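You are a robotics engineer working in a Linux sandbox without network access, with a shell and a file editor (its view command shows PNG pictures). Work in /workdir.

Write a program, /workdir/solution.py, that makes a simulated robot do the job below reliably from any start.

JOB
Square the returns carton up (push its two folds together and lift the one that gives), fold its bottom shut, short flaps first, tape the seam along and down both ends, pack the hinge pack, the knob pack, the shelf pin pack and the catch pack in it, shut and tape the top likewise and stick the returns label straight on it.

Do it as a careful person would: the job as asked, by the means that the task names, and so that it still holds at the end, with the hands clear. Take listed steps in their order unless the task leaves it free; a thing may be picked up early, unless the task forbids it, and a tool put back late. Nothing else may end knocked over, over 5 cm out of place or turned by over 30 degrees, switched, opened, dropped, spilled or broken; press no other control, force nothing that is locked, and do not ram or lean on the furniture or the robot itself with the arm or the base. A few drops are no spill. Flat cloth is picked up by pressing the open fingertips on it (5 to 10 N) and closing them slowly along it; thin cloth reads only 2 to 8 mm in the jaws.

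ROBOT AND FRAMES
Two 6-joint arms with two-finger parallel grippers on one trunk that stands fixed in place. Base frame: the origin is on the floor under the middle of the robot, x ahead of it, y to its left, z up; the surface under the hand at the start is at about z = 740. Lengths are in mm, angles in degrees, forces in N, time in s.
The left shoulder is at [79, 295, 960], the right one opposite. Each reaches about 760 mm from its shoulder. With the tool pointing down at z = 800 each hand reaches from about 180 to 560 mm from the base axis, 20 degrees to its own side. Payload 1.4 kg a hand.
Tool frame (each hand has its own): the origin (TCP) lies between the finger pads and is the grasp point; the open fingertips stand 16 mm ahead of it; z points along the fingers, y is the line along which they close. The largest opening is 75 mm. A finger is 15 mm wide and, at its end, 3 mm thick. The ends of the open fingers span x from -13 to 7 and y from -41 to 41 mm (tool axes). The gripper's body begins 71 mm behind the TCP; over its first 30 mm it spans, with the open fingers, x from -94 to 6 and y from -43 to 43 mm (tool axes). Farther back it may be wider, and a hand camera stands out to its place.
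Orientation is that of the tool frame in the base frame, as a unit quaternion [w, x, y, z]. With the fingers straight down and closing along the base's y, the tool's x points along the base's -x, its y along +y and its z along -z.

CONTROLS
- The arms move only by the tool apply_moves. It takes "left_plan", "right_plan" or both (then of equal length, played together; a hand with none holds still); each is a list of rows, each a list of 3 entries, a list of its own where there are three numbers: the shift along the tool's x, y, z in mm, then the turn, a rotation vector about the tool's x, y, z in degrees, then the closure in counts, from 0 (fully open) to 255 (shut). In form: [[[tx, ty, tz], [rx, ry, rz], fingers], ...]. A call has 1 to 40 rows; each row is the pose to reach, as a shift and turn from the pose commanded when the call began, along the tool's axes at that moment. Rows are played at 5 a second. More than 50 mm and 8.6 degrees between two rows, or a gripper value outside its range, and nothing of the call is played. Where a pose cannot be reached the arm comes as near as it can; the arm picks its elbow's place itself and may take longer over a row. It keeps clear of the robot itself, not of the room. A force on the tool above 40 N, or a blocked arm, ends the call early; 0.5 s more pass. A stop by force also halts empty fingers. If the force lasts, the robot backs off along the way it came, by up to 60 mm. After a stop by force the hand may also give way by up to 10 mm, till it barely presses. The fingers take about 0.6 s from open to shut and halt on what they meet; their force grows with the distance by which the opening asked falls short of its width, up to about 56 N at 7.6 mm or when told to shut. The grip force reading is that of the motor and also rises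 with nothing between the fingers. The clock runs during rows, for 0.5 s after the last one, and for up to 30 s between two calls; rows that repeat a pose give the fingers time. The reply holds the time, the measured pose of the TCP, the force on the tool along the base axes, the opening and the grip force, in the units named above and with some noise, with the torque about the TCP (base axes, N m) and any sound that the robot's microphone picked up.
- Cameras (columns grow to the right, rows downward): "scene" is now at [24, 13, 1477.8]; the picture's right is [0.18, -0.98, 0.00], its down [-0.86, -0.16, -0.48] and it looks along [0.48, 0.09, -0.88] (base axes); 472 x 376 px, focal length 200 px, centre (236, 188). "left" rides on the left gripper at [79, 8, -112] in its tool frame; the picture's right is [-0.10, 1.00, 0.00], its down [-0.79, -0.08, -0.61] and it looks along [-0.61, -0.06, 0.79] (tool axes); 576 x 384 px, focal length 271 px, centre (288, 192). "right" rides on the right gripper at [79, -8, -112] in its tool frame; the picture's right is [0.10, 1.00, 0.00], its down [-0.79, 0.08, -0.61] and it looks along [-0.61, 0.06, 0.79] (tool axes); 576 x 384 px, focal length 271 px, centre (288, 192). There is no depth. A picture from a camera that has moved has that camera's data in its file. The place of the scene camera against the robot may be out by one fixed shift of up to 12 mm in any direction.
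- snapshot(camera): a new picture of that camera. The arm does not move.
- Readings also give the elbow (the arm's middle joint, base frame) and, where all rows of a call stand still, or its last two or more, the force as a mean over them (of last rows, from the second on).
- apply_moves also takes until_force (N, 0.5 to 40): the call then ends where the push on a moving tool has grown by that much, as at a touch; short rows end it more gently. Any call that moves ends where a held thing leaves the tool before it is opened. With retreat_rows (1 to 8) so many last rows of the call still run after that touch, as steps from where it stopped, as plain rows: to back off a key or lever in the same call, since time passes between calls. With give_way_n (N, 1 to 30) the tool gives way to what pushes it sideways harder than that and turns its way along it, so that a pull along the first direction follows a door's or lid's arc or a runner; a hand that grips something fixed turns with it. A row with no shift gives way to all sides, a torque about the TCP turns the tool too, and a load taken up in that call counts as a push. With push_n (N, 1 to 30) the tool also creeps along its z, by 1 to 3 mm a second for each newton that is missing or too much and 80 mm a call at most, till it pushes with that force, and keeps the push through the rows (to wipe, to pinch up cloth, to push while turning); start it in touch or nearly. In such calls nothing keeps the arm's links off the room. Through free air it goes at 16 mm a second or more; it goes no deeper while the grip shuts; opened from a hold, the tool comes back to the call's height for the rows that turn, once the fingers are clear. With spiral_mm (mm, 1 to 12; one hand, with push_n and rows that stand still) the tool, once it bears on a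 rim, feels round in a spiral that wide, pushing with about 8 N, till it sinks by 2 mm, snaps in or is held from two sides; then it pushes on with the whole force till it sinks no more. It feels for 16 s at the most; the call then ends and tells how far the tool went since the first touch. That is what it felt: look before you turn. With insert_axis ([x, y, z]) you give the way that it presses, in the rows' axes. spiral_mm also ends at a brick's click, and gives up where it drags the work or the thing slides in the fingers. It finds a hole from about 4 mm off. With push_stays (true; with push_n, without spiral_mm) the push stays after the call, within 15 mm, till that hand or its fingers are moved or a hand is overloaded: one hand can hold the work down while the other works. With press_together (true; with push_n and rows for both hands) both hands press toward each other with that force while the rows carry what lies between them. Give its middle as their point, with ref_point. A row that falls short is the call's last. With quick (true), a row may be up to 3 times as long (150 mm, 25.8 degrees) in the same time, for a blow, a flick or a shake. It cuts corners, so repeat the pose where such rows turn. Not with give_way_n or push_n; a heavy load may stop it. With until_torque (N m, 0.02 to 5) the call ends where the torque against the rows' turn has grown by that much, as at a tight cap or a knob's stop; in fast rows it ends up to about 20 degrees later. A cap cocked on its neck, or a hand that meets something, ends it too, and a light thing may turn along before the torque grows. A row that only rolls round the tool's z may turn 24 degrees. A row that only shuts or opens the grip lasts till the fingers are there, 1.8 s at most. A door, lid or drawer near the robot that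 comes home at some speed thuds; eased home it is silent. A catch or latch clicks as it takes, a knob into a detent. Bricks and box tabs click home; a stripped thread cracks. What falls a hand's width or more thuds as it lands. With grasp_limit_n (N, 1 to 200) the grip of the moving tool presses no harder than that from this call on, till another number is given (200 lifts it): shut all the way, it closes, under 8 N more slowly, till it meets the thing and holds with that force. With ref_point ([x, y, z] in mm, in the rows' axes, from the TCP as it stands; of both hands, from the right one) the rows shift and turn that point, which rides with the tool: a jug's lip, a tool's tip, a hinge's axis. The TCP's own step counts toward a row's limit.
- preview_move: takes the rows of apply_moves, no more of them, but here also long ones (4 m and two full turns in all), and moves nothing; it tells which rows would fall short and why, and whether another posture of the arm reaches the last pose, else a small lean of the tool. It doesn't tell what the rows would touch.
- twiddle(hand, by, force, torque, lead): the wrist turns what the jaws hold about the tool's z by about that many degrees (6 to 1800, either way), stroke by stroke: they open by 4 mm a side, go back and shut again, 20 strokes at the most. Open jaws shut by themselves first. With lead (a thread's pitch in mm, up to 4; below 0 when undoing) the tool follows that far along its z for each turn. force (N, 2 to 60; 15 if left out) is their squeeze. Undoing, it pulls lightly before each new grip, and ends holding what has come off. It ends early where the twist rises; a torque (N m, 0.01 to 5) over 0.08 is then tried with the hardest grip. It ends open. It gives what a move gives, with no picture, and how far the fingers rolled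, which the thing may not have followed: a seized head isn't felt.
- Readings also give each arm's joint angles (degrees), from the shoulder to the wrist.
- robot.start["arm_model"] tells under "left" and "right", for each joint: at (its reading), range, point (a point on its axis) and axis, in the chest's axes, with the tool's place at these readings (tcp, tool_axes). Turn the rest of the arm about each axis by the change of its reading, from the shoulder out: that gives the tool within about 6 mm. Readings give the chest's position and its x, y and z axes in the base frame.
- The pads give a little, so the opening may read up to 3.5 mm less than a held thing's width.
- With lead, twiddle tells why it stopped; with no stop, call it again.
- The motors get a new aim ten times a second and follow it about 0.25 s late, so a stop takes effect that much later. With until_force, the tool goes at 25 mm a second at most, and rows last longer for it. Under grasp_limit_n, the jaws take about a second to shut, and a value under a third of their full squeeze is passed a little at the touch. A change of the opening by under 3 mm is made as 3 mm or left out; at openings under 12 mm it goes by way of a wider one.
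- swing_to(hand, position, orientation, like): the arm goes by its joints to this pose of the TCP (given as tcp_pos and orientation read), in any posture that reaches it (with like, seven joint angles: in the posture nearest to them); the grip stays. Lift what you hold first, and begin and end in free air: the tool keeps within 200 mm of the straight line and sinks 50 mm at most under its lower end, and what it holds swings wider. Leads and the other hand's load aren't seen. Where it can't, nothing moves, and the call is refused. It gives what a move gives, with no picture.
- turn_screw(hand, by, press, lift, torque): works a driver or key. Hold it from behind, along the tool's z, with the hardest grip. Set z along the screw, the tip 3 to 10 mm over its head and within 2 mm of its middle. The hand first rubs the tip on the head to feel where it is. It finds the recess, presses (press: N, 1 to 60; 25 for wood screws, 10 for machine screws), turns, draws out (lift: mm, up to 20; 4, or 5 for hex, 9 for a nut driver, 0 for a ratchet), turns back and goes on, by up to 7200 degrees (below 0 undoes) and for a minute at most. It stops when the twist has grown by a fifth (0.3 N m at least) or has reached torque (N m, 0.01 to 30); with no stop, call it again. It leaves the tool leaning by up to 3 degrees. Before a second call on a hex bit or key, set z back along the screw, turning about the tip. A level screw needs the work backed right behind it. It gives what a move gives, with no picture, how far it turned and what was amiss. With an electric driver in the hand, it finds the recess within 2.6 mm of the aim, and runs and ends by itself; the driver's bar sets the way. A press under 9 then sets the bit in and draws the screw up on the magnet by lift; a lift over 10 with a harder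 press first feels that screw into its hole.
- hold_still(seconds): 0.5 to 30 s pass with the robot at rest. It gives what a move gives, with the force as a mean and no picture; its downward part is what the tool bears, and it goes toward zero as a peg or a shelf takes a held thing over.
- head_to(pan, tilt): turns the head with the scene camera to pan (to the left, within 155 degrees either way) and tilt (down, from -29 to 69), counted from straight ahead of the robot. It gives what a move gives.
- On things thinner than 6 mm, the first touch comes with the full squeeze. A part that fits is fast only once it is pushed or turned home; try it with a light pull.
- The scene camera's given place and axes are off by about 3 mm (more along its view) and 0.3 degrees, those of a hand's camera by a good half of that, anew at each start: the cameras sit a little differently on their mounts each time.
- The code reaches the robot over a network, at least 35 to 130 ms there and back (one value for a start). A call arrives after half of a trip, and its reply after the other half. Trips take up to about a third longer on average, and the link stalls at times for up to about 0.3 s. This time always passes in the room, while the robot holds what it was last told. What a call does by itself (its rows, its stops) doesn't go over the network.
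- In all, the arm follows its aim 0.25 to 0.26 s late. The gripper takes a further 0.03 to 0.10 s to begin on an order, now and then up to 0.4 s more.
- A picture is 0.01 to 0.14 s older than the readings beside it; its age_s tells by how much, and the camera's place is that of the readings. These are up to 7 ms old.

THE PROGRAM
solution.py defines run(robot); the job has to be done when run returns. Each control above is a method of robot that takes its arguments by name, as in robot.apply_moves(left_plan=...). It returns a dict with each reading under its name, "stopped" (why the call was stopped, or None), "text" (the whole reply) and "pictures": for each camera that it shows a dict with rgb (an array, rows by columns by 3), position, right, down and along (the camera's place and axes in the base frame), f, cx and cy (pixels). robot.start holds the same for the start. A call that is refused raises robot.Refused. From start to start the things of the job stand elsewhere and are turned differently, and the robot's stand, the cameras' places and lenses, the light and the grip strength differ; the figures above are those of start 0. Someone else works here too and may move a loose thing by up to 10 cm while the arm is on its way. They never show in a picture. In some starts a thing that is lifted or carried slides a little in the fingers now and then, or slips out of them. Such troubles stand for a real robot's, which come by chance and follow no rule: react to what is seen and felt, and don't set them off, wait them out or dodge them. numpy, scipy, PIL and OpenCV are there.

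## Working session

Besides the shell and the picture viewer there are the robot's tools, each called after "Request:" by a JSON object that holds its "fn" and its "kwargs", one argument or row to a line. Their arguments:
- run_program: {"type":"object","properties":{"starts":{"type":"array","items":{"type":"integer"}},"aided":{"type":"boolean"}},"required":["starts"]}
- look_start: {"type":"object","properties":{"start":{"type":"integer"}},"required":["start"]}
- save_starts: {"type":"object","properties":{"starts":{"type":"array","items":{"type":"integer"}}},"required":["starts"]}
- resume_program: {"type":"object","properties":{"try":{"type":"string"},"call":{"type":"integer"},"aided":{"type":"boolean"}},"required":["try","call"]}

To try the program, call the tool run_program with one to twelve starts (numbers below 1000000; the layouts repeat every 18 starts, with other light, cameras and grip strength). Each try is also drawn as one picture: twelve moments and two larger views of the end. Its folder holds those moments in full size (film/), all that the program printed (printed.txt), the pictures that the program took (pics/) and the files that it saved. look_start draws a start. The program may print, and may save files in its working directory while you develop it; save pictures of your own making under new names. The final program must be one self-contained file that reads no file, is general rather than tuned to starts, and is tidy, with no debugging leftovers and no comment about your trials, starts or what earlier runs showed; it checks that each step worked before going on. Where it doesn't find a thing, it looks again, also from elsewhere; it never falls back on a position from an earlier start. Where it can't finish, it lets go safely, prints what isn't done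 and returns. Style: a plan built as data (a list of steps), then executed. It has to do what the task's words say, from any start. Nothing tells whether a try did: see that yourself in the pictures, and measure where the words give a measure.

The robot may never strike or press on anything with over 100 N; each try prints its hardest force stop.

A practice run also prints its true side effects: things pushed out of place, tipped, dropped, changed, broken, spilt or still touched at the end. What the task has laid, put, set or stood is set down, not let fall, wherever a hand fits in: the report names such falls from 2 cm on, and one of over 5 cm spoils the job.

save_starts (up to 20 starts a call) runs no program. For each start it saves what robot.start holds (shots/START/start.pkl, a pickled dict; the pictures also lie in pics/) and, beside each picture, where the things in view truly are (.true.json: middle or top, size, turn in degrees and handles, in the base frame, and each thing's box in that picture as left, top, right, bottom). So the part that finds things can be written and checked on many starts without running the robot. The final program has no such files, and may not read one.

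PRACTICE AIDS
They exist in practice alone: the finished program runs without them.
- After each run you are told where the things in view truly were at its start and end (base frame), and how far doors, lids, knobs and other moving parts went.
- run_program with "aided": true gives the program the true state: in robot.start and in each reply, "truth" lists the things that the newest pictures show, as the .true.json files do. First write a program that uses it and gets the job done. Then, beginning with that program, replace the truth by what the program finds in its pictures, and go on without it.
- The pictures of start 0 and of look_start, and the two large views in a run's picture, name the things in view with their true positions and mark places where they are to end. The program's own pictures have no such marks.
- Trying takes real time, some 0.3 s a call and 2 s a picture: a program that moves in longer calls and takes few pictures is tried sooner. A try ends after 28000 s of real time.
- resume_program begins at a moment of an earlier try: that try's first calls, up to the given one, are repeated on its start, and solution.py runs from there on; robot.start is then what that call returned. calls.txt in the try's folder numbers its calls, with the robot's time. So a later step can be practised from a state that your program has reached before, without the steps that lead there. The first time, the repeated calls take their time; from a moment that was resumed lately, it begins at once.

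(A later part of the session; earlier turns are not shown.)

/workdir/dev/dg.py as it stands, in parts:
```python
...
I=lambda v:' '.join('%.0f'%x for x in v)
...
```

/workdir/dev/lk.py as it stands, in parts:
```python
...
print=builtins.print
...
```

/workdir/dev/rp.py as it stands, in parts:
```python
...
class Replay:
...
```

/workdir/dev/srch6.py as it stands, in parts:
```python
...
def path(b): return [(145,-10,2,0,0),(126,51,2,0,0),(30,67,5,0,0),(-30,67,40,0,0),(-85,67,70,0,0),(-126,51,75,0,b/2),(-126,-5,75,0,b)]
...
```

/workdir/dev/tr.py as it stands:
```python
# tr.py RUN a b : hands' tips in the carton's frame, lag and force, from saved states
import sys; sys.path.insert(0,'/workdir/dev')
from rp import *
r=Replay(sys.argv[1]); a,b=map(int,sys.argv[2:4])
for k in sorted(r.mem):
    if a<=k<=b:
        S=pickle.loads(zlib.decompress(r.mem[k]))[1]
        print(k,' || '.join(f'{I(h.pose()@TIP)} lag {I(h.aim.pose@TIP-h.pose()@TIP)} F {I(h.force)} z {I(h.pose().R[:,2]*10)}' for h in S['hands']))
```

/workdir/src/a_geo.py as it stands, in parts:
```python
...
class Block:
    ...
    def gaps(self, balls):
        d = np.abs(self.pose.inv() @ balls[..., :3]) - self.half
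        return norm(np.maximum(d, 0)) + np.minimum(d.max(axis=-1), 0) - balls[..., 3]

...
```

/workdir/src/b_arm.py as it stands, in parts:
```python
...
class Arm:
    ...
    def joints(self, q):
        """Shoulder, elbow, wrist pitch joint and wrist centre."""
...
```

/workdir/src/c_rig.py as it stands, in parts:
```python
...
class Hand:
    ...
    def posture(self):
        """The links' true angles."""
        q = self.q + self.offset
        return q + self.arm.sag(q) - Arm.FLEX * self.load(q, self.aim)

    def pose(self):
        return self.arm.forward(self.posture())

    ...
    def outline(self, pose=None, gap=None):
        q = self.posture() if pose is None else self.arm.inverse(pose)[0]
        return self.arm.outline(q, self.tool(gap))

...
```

Request:
{"fn": "resume_program", "kwargs": {
  "try": "099_start31",
  "call": 92,
  "aided": true
}}

```text
start 31: the program ran to its end; ended at 252 s after 40 calls; force stops 0; side effects: none; picture: runs/104_start31/film.png
truly, at the start (base frame, mm): returns carton middle [327.0, -31.0, 742.0], turned -2.0 degrees; hinge pack middle [272.0, 242.0, 760.0], turned -152.0 degrees; returns carton inside top [325.0, -78.0, 823.0], turned -2.0 degrees; knob pack middle [445.0, 404.0, 759.0], turned -2.0 degrees; shelf pin pack middle [399.0, 165.0, 755.0], turned -36.0 degrees; catch pack middle [264.0, 356.0, 757.0], turned 121.0 degrees; returns label middle [530.0, 177.0, 815.0], turned -79.0 degrees; returns carton left wall middle [297.0, -30.0, 748.0], turned to 2.0 degrees (shut 90.0, open 0.0); returns carton left bottom flap middle [294.0, -120.0, 748.0], turned to 0.0 degrees (shut 90.0, open 0.0); returns carton front bottom flap middle [324.0, -125.0, 742.0], turned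 to 0.0 degrees (shut 90.0, open 0.0); returns carton left top flap middle [299.0, 60.0, 748.0], turned to 0.0 degrees (shut 90.0, open 0.0); returns carton front top flap middle [330.0, 63.0, 742.0], turned to 0.0 degrees (shut 90.0, open 0.0); returns carton back wall middle [486.0, -36.0, 751.0], turned to 178.0 degrees (shut 90.0, open 0.0); label feeder middle [555.0, 182.0, 777.0], turned -79.0 degrees; returns carton back bottom flap middle [483.0, -130.0, 751.0], turned to 0.0 degrees (shut 90.0, open 0.0); returns carton back top flap middle [489.0, 58.0, 751.0], turned to 0.0 degrees (shut 90.0, open 0.0)
truly, at the end (base frame, mm): shelf pin pack middle [453.0, 154.0, 755.0], turned -33.0 degrees; returns label middle [530.0, 177.0, 815.0], turned -79.0 degrees; returns carton back bottom flap middle [329.0, -123.0, 905.0], turned to 0.4 degrees (shut 90.0, open 0.0); returns carton back wall middle [422.0, -136.0, 905.0], turned to 93.6 degrees (shut 90.0, open 0.0)
truly, parts that move: returns carton left wall turns from 90 (shut) to 0 (open) degrees: 2 at the start, 2 to 135 on the way, 86.4 at the end; returns carton left bottom flap turns from 90 (shut) to 0 (open) degrees: 0 at the start, 0 to 0.9 on the way, 0.3 at the end; returns carton front bottom flap turns from 90 (shut) to 0 (open) degrees: 0 at the start, -0.5 to 0.2 on the way, 0.2 at the end; returns carton left top flap turns from 90 (shut) to 0 (open) degrees: 0 at the start, 0 to 4.5 on the way, 0.3 at the end; returns carton front top flap turns from 90 (shut) to 0 (open) degrees: 0 at the start, -4.3 to 0 on the way, 0 at the end; returns carton back wall turns from 90 (shut) to 0 (open) degrees: 178 at the start, 45 to 178 on the way, 93.6 at the end; returns carton back bottom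 flap turns from 90 (shut) to 0 (open) degrees: 0 at the start, 0 to 0.9 on the way, 0.4 at the end; returns carton back top flap turns from 90 (shut) to 0 (open) degrees: 0 at the start, -1.3 to 0.4 on the way, -1.1 at the end
```

```bash
cd /workdir; ./lg 1 130 | head -30; python3 dev/tr.py 104 99 122 | cut -c1-200
```

```text
/workdir/runs/104_start31
STEP 2 square the carton up 92
   look 95 slr 0.73 carton 423 -205 746 y-96 [88 0 0 0 0] ERR 1 -2 1|-1 0 -0 [0 0 -0 -0 -0] moved 0 0
== slide at call 95, clock 189, real 4, cpu 2
   look 100 slr 0.74 carton 423 -203 746 y-96 [88 0 0 0 0] ERR 2 1 0|-1 0 0 [0 0 -0 -0 -0] moved 2 0
   ## 103 floor -13.4 -2.2 0.4 carton 422 -203 746 y-96 [88 -0 0 0 0] z -100 10 0 F -0 1 11 | -3 1 3
   ## 106 8 carton 424 -185 754 y-96 [87 -0 0 0 0] z -99 11 0 F 4 12 4 | 0 -14 -1
   ## 108 8 carton 425 -185 754 y-96 [83 -0 0 0 0] z -99 11 0 F 0 21 3 | -0 -22 1
   ## 110 14 carton 425 -183 760 y-96 [78 -0 0 0 0] z -99 11 0 F 1 17 3 | -0 -16 -1
   ## 112 25 carton 426 -178 777 y-96 [66 -0 0 0 0] z -100 10 0 F 2 11 4 | 2 -11 1
   ## 114 40 carton 426 -166 797 y-96 [49 -0 0 0 0] z -99 11 0 F 1 7 3 | 3 -10 3
   ## 116 55 carton 427 -151 812 y-96 [34 -0 0 0 0] z -99 11 0 F 2 5 4 | 1 -4 1
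   ## 118 70 carton 429 -132 821 y-97 [18 -0 0 0 0] z -99 12 0 F -2 3 2 | -1 -2 -1
   ## 120 86 carton 431 -112 827 y-97 [3 -0 0 0 0] z -99 12 0 F -1 1 2 | -2 -2 0
   ## 124 136 carton 437 -67 799 y-97 [-45 -0 0 0 0] z -99 13 0 F 0 -0 -2 | 1 -5 16
   look 128 slr 0.74 carton 427 -129 825 y-97 [4 1 2 -1 1] ERR -2 -1 1|-1 0 0 [0 1 1 -2 0] moved 7 2
== square at call 128, clock 242, real 114, cpu 4
STEP 15 take the hands away 128
== aside at call 130, clock 249, real 121, cpu 5
END 130 249 done
101 423 1 766 lag -0 -1 -1 F -0 0 3 z 3 -6 -7 || 376 -408 767 lag 2 2 -2 F -1 -1 1 z 1 6 -8
102 421 4 746 lag 2 -4 5 F -0 1 11 z 3 -6 -7 || 376 -407 743 lag 3 1 -2 F -3 1 3 z 0 6 -8
104 418 5 743 lag 3 -1 2 F 2 6 3 z 3 -6 -7 || 380 -378 743 lag 0 -4 -1 F -3 -6 3 z 0 6 -8
105 417 7 741 lag 4 -2 4 F 4 12 4 z 3 -6 -7 || 383 -379 758 lag -2 -2 4 F 0 -14 -1 z 1 6 -8
107 416 7 740 lag 5 -3 5 F 0 21 3 z 3 -6 -8 || 383 -379 756 lag -2 -2 5 F -0 -22 1 z 1 6 -8
109 417 7 741 lag 4 -2 5 F 1 17 3 z 3 -6 -8 || 385 -377 771 lag -4 -1 7 F -0 -16 -1 z 1 6 -8
111 417 6 742 lag 4 -2 4 F 2 11 4 z 3 -6 -7 || 386 -365 804 lag -4 -2 3 F 2 -11 1 z 1 6 -8
113 418 6 743 lag 3 -1 3 F 1 7 3 z 3 -6 -7 || 387 -340 843 lag -3 -5 -0 F 3 -10 3 z 1 5 -9
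115 418 6 743 lag 3 -2 3 F 2 5 4 z 3 -6 -7 || 389 -310 871 lag -2 -5 0 F 1 -4 1 z 0 4 -9
117 419 6 743 lag 2 -2 2 F -2 3 2 z 3 -6 -7 || 392 -273 890 lag -1 -5 1 F -1 -2 -1 z 0 4 -9
119 418 6 743 lag 3 -1 2 F -1 1 2 z 3 -6 -7 || 396 -231 901 lag -1 -4 0 F -2 -2 0 z 0 3 -10
121 420 -3 747 lag -1 -4 0 F 3 7 0 z 3 -6 -7 || 398 -200 897 lag 2 6 -2 F -1 -7 13 z 0 2 -10
122 436 111 944 lag -4 0 2 F -0 -0 -0 z 3 -6 -7 || 399 -193 895 lag 0 -2 -1 F -0 -0 6 z 0 3 -10
```

```bash
cd /workdir; awk '/STEP 8/,/STEP 9/' runs/099_start28/log.txt | cut -c1-330 | head -12; awk '/STEP 9/,/STEP 10/' runs/099_start34/log.txt | cut -c1-150 | head -24
```

```text
STEP 8 pack the knob pack 346
   look 350 sl 0.84 knob p 206 264 759 y-97 ERR -0 -1 0|0 0 0 moved 1 0
[352] l p=223 265 820 e=0 0 0|0 0 0 F=2 -1 0 g=75/0 q=-14 0 150 40 77 69
    STOP 352 ["left hand out of reach, approached as far as the arm can: row 1 (row 1: the arm would meet the robot's body; short by 15.0 mm and 1.0 degrees)"]
[352] l p=223 265 820 e=0 0 0|0 0 0 F=2 -1 0 g=75/0 q=-14 0 150 40 77 69
    STOP 352 ["left hand out of reach, approached as far as the arm can: row 1 (row 1: the arm would meet the robot's body; short by 15.0 mm and 1.0 degrees)"]
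pack the knob pack: a move was cut short: out of reach
    anchor left -1 -0 5 -> -1 -2 2 False
   look 360 s 0.71 carton 376 -231 797 y-88 [-0 1 1 2 1] moved 2 0
   look 361 s 0.72 carton 376 -230 798 y-88 [-0 1 1 2 1] moved 1 0
== recovered at call 362, clock 651, real 1187, cpu 80
   look 365 sl 0.83 knob p 206 264 759 y-97 ERR -0 -1 0|0 0 1 moved 0 0
STEP 9 pack the shelf pin pack 476
   look 480 sl 0.82 shelf  317 258 755 y-18 ERR 1 -2 0|0 0 -0 moved 1 1
   look 485 sl 0.80 shelf  317 257 810 y-19 ERR 0 -3 -2|0 0 -1 moved 4 1
      slip 4 1 gap 43.9/19
   look 488 sl 0.82 shelf  319 -2 816 y-30 ERR 1 -3 -4|-0 -1 1 tilt1 moved 2 1
      slip 2 1 gap 43.9/19
   look 494 sl 0.82 shelf  318 1 755 y-31 ERR 0 -2 0|0 -0 0 moved 2 1
   look 498 sr 0.79 shelf  318 1 755 y-31 ERR -0 -2 0|0 -0 -0 moved 0 0
   look 503 sr 0.79 shelf  317 -0 808 y-31 ERR -1 -2 -4|1 1 -0 moved 4 2
      slip 4 2 gap 43.9/19
   look 506 sr 0.79 shelf  379 -244 955 y-90 ERR -2 -0 -5|6 -1 -0 tilt5 moved 1 0
      slip 1 0 gap 43.9/19
   look 508 sr 0.69 carton 377 -229 794 y-91 [-1 0 2 0 1] ERR -1 -1 -1|0 0 -2 [-0 -5 1 0 -1] moved 1 0
   look 514 sr 0.49 shelf  353 -282 762 y-91 ERR -2 -1 0|0 0 -0 moved 4 0
   look 519 s 0.69 shelf  250 -719 755 y-162 ERR -105 -438 -7|0 0 -71 moved 446 71
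pack the shelf pin pack: the shelf pin pack is not in the carton
   look 526 s 0.71 carton 380 -229 795 y-90 [-1 5 -0 2 1] moved 2 1
   look 527 s 0.72 carton 379 -228 796 y-90 [-1 5 0 3 1] moved 1 0
== recovered at call 528, clock 966, real 1773, cpu 141
   look 532 sr 0.65 shelf  302 -691 755 y-148 ERR -52 -411 -7|0 0 -57 moved 60 14
   look 535 s 0.66 shelf  296 -699 755 y-155 ERR -58 -418 -7|0 0 -65 moved 51 7
   look 538 rs 0.61 shelf  273 -701 755 y-160 ERR -82 -420 -7|0 0 -69 moved 30 2
   look 541 rrs 0.69 shelf  375 -680 762 y-164 ERR 20 -399 0|0 0 -73 moved 131 2
pack the shelf pin pack: the shelf pin pack had to be looked for
```

```bash
cd /workdir; cat dev/rp.py dev/lk.py; python3 - <<'EOF'
import sys; sys.path.insert(0,'/workdir/dev')
from rp import *
r=Replay('099_start28')
for k in (347,348,351,352):
  if k in r.mem:
    S=pickle.loads(zlib.decompress(r.mem[k]))[1]; h=S['hands'][0]; P=h.pose()
    b=h.outline(); gp=TRUNK[0].gaps(b); print(k,I(P.p),'x',I(P.R[:,0]*10),'z',I(P.R[:,2]*10),'gap',I([gp.min(),gp.argmin(),len(b)]),I(b[gp.argmin()]),'cam',I(P@CAMERA),'joints',[I(j) for j in h.arm.joints(h.posture())])
EOF
ls runs/099_start34/pics | awk -F_ '$1>555 && $1<585' | grep png | tr '\n' ' '; grep -n "snapshot" runs/099_start34/calls.txt | awk '$1>0' | sed -n 1,1p; python3 dev/lk.py 099_start34 514 519
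```

```text
# offline replay of a run's calls: serves its pictures and joint readings
import sys,os,json,tempfile; sys.path[:0]=['/workdir/dev','/workdir']
import dg; from dg import *
import j_run
dg.print=j_run.print=print=builtins.print
class End(BaseException): pass
class Replay:
    class Refused(Exception): pass
    def __init__(s,run,call=0):
        s.dir=glob.glob(f'/workdir/runs/{run}*')[0]; s.n=call; s.mem={}
        with open(s.dir+'/states.pk','rb') as f:
            while f.peek(1): k,v=pickle.load(f); s.mem[k]=v
        s.kinds={int(l.split()[0]):l.split()[3] for l in open(s.dir+'/calls.txt') if l[0].isdigit()}
        s.pics=sorted(p for p in glob.glob(s.dir+'/pics/*.png') if '/000_' not in p)
        s.start=pickle.load(open('/workdir/shots/%d/start.pkl'%(int(s.dir.split('start')[-1])%18),'rb')); s.r=dict(s.start,text='',stopped=None,truth=None); s.load()
        s.start=dict(s.r)
    def load(s):
        ks=[k for k in s.mem if k<=s.n]
        if ks:
            for h in pickle.loads(zlib.decompress(s.mem[max(ks)]))[1]['hands']:
                s.r[h.name+'_joint angles']=list(np.insert(h.q,2,0)); s.r[h.name+'_finger_gap']=h.gap; s.r[h.name+'_contact_force']=h.force; s.r[h.name+'_finger_force']=h.squeeze
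    def step(s,kind):
        s.n+=1
        if s.kinds.get(s.n)!=kind: print('replay ends at',s.n,s.kinds.get(s.n),kind); raise End
        s.load(); return dict(s.r)
    def apply_moves(s,**k): return s.step('apply_moves')
    def swing_to(s,**k): return s.step('swing_to')
    def head_to(s,**k): return s.step('head_to')
    def hold_still(s,**k): return s.step('hold_still')
    def shot(s,n):
        k=sum(1 for c,v in s.kinds.items() if v=='snapshot' and c>n); p=s.pics[len(s.pics)-1-k]
        return p.split('_')[-1][:-4],dict(json.load(open(p[:-3]+'json')),rgb=cv2.imread(p)[:,:,::-1].copy())
    def snapshot(s,camera):
        r=s.step('snapshot'); c,shot=s.shot(s.n)
        if c!=camera: print('replay: other camera',s.n,c,camera); raise End
        return dict(r,pictures={c:shot})
def at(run,call):
    os.chdir(tempfile.mkdtemp()); g=D(Replay(run,call)); g.mem={}; g.cheat=False
    if call: g.resume(run,call)
    return g
import sys; sys.path[:0]=['/workdir/dev','/workdir']
from dg import *
print=builtins.print
def load(run,call): return pickle.load(open(glob.glob(f'/workdir/runs/{run}*/look{call}.pk')[0],'rb'))
def view(p,things,screens=(),size=360,pad=25):
    pts=np.vstack([p.project(t.balls(40)[:,:3]) for t,c in things]); H,W=p.clear.shape
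    lo,hi=np.clip(pts.min(0)-pad,0,(W,H)),np.clip(pts.max(0)+pad,0,(W,H)); c=(lo+hi)/2; r=max(20,(hi-lo).max()/2); k=size/2/r
    M=np.array([[k,0,size/2-k*c[0]],[0,k,size/2-k*c[1]]]); im=cv2.warpAffine(p.rgb[:,:,::-1].copy(),M,(size,size),flags=cv2.INTER_CUBIC)
    for t,col in things:
        if col:
            q=p.project(outline(t.looks(),p,screens)[0]); q=q[p.shows(q)]
            for u in q@M[:,:2].T+M[:,2]: cv2.circle(im,tuple(np.int32(u*4)),4,col,-1,cv2.LINE_AA,2)
    return im
def show(items,name='/tmp/a.png',cols=4,size=320,marks=True):
    ims=[]
    for run,call in items:
        d=load(run,call)
        for p in d['pictures']: ims.append(view(p,[(d['found'],(0,0,255) if marks else None)]+([(d['true'],(0,255,0) if marks else None)] if d['true'] else []),d['screens'],size)); cv2.putText(ims[-1],f'{call}{p.camera[0]}',(2,12),0,.45,(255,255,0))
    cols=min(cols,len(ims))
    while len(ims)%cols: ims.append(ims[0]*0)
    cv2.imwrite(name,np.vstack([np.hstack(ims[i:i+cols]) for i in range(0,len(ims),cols)]))
if __name__=='__main__': show([(sys.argv[1],c) for c in sys.argv[2:]],marks=not os.environ.get('BARE'))
347 289 303 1301 x -3 -0 -10 z 10 0 -3 gap 106 175 190 21 302 1051 45 cam 160 302 1253 joints ['75 303 961', '-60 300 1187', '68 301 1404', '140 302 1385']
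348 239 266 835 x -1 -10 2 z -0 -2 -10 gap 22 61 190 172 277 884 0 cam 233 218 964 joints ['75 307 961', '71 306 1225', '256 351 1059', '249 350 985']
352 223 265 820 x -1 -10 3 z -0 -3 -10 gap 7 61 190 157 275 869 0 cam 219 218 949 joints ['75 307 961', '73 307 1225', '242 351 1043', '235 349 969']
557_scene.png 560_right.png 563_right.png 570_scene.png 571_scene.png 572_scene.png 579_scene.png 580_scene.png 581_scene.png 4:4 6.5 s snapshot
```

View /tmp/a.png

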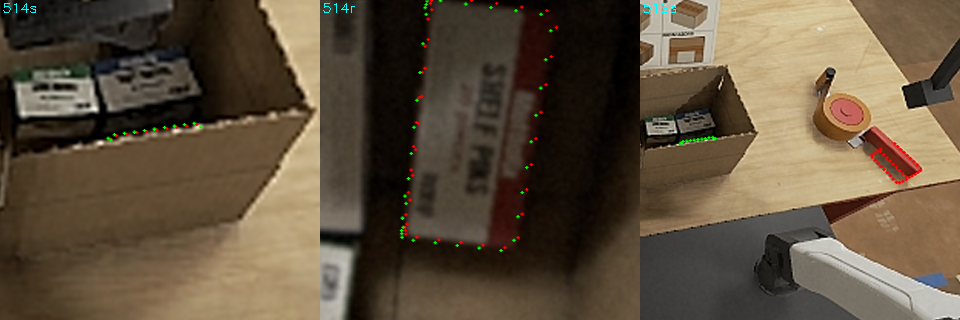

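```bash
cd /workdir; awk '/STEP 12/,0' runs/099_start19/log.txt | grep -v "^\[\|anchor\|slip [0-4] [0-3] " | cut -c1-165 | head -90
```

```text
STEP 12 tape the top 623
   look 627 sr 0.78 tape g 345 -661 769 y20 ERR 2 2 0|-0 0 0 moved 4 0
   look 632 sr 0.80 tape g 343 -664 821 y19 ERR -0 1 -1|-1 1 0 tilt1 moved 6 1
      slip 6 1 gap 21.8/56
   look 635 sl 0.81 carton 405 -226 792 y-93 [-1 87 87 45 47] ERR 2 -2 -3|0 0 -1 [-1 -1 -0 -0 0] moved 2 0
   look 640 sl 0.71 carton 404 -229 793 y-93 [-1 79 84 91 91] ERR 1 -4 -2|0 0 -1 [-1 -11 -6 1 2] moved 3 0
   look 643 slr 0.77 tape g 393 -437 915 y-120 ERR 2 0 -4|34 -84 -42 tilt88 moved 4 1
    TEXT 644 ['heard: rip']
    TEXT 645 ['heard: snap, rip, rip']
   646 first true 100 -1 67 t2 | fk 99 4 68 t3 | aim 100 0 66 F 1 0 5 c -4 -1 2
    TEXT 647 ['heard: rip']
   648 top true 48 -0 67 t3 | fk 45 5 69 t4 | aim 40 0 66 F 2 -2 2 c -4 -1 2
    TEXT 651 ['heard: rip, rip, rip']
   652 tilted true -6 2 66 t30 | fk -6 4 70 t31 | aim -10 0 64 F 3 -0 5 c -4 -1 2
    TEXT 653 ['heard: rip']
   654 tilted true -34 -6 66 t62 | fk -37 -4 71 t64 | aim -50 0 63 F 3 -2 5 c -4 -1 2
    TEXT 655 ['heard: rip, rip']
   656 tilted true -71 -3 65 t85 | fk -76 -2 72 t87 | aim -80 0 63 F 3 -2 6 c -4 -1 2
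  plan l hold the carton: cost 1078 room 56 clear -1
tape the top: the left hand has no room to hold the carton
   look 664 sr 0.80 tape g 345 -663 832 y19 ERR 0 2 -3|-1 0 -0 tilt2 moved 5 1
   look 672 s 0.62 carton 403 -226 794 y-93 [1 82 86 90 91] moved 3 1
   look 673 s 0.61 carton 403 -226 795 y-93 [1 80 87 90 90] moved 1 0
== recovered at call 674, clock 1270, real 2339, cpu 158
   look 678 sr 0.79 tape g 344 -661 769 y20 ERR 1 1 0|-0 0 -0 moved 2 0
   look 683 sr 0.80 tape g 341 -664 822 y20 ERR -1 0 -1|-0 2 -1 moved 3 1
   look 686 sl 0.57 carton 404 -227 793 y-93 [1 77 82 83 89] ERR -0 -2 -2|0 0 -1 [1 0 -8 -7 -1] moved 3 0
   look 691 sl 0.67 carton 406 -231 791 y-93 [0 76 69 93 92] ERR 2 -6 -4|0 0 -1 [0 0 -21 3 2] moved 5 0
   look 694 slr 0.76 tape g 393 -436 918 y-115 ERR 1 1 -3|34 -84 -40 tilt88 moved 4 1
    TEXT 695 ['heard: rip']
    TEXT 696 ['heard: rip, snap, rip, rip']
   697 first true 124 -26 41 t6 | fk 118 -18 46 t6 | aim 100 0 66 F 4 1 -2 c -6 -3 4
   699 top true 124 -41 35 t18 | fk 111 -34 40 t16 | aim 40 0 66 F 10 0 -3 c -6 -3 4
    TEXT 702 ['heard: snap']
   703 tilted true 90 -30 35 t32 | fk 3 -20 43 t32 | aim -10 0 64 F 5 -2 -3 c -83 20 4
   705 tilted true 57 -27 65 t64 | fk -25 -17 73 t65 | aim -50 0 63 F 4 -2 5 c -83 20 4
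   707 tilted true 16 -24 66 t87 | fk -75 -3 73 t87 | aim -80 0 63 F 3 -1 6 c -83 20 4
  plan l hold the carton: cost 1078 room 56 clear -1
tape the top: the left hand has no room to hold the carton
   look 715 sr 0.81 tape g 342 -665 828 y20 ERR 1 1 -3|-1 1 -1 tilt1 moved 5 1
   look 723 s 0.62 carton 445 -112 791 y-109 [-1 83 74 106 104] moved 125 16
   look 724 s 0.64 carton 445 -112 791 y-109 [-0 86 80 113 107] moved 1 0
   flaps 83 74 106 104 -> 86 80 72 4
== recovered at call 725, clock 1368, real 2582, cpu 167
   look 729 sr 0.78 tape g 340 -660 769 y20 ERR 1 2 0|0 -0 0 moved 3 0
   look 734 sr 0.81 tape g 339 -662 822 y20 ERR -0 1 -2|-0 2 0 moved 2 1
   look 737 sl 0.64 carton 443 -113 797 y-109 [0 80 76 72 6] ERR -3 -2 2|0 0 -1 [1 -10 -14 -18 -85] moved 6 0
   look 741 sl 0.62 carton 446 -114 798 y-109 [0 78 75 75 76] ERR 1 -4 3|0 0 -0 [1 -12 -15 -15 -15] moved 3 0
   look 744 slr 0.76 tape g 376 -310 920 y-119 ERR 0 -3 -3|19 -91 -48 tilt88 moved 5 3
    TEXT 745 ['heard: rip']
    TEXT 746 ['heard: snap, rip, rip']
   747 first true 62 -10 67 t3 | fk 103 -2 63 t4 | aim 100 0 66 F 2 -1 3 c 38 -3 -3
    TEXT 748 ['heard: rip']
   749 top true 9 -0 67 t5 | fk 48 2 64 t5 | aim 40 0 66 F 3 -1 4 c 38 -3 -3
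    TEXT 752 ['heard: rip, rip']
   753 tilted true -51 4 67 t29 | fk -9 0 65 t30 | aim -10 0 64 F 4 0 5 c 38 -3 -3
    TEXT 754 ['heard: rip, rip']
   755 tilted true -87 7 65 t59 | fk -46 -2 68 t61 | aim -50 0 63 F 7 -2 4 c 38 -3 -3
  !! room right -74.7
    TEXT 756 ['heard: rip']
   757 tilted true -82 2 64 t84 | fk -41 -7 69 t86 | aim -80 0 63 F 2 -0 4 c 38 -3 -3
  !! room right -116.9
   761 last true -83 -0 64 t87 | fk -41 -9 69 t88 | aim -104 0 63 F -2 2 1 c 38 -3 -3
  !! room right -127.2
   763 last true -84 -5 65 t84 | fk -45 -12 66 t85 | aim -110 0 66 F -1 2 -3 c 38 -3 -3
  !! room right -181.2
   765 last true -86 -12 65 t83 | fk -45 -19 67 t84 | aim -140 0 66 F 1 0 -3 c 38 -3 -3
  !! room right -183.6
   767 last true -80 -16 65 t87 | fk -39 -23 64 t89 | aim -140 0 36 F 2 -1 3 c 38 -3 -3
  !! room right -177.1
   769 last true -70 -23 65 t89 | fk -32 -23 62 t89 | aim -126 0 36 F -2 0 -2 c 38 -3 -3
  !! room right -169.9
    TEXT 770 ['heard: snap']
   771 last true -61 -27 65 t100 | fk -22 -25 58 t100 | aim -126 0 -20 F -4 1 5 c 38 -3 -3
  !! room right -175.4
  !! room right -166.1
  !! room right -13.0
   look 779 sr 0.81 tape g 340 -664 828 y20 ERR -0 0 -2|-1 -0 0 tilt2 moved 5 1
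   look 786 s 0.69 carton 443 -112 798 y-109 [-0 90 90 90 90] moved 3 0
tape the top: there is no tape on the seam and the left end
   look 806 s 0.78 carton 445 -113 798 y-108 [0 90 90 74 70] moved 2 1
   look 807 s 0.78 carton 445 -113 797 y-108 [0 90 90 72 62] moved 1 0
== recovered at call 808, clock 1526, real 2950, cpu 177
   look 812 sr 0.79 tape g 337 -660 769 y20 ERR 1 1 0|0 -0 -0 moved 4 0
   look 817 sr 0.81 tape g 336 -661 824 y20 ERR 0 1 -1|-0 1 -0 moved 2 1
   look 820 sl 0.73 carton 446 -113 794 y-109 [-0 90 89 72 49] ERR -1 -2 -1|0 0 -1 [0 -0 -1 -18 -41] moved 3 1
   look 824 sl 0.70 carton 446 -114 797 y-109 [0 90 89 75 76] ERR 1 -4 2|0 0 -0 [1 -0 -1 -16 -14] moved 3 0
   look 827 slr 0.76 tape g 379 -311 919 y-117 ERR -1 -3 -3|20 -91 -50 tilt88 moved 5 3
    TEXT 828 ['heard: rip']
    TEXT 829 ['heard: snap, rip, rip']
```

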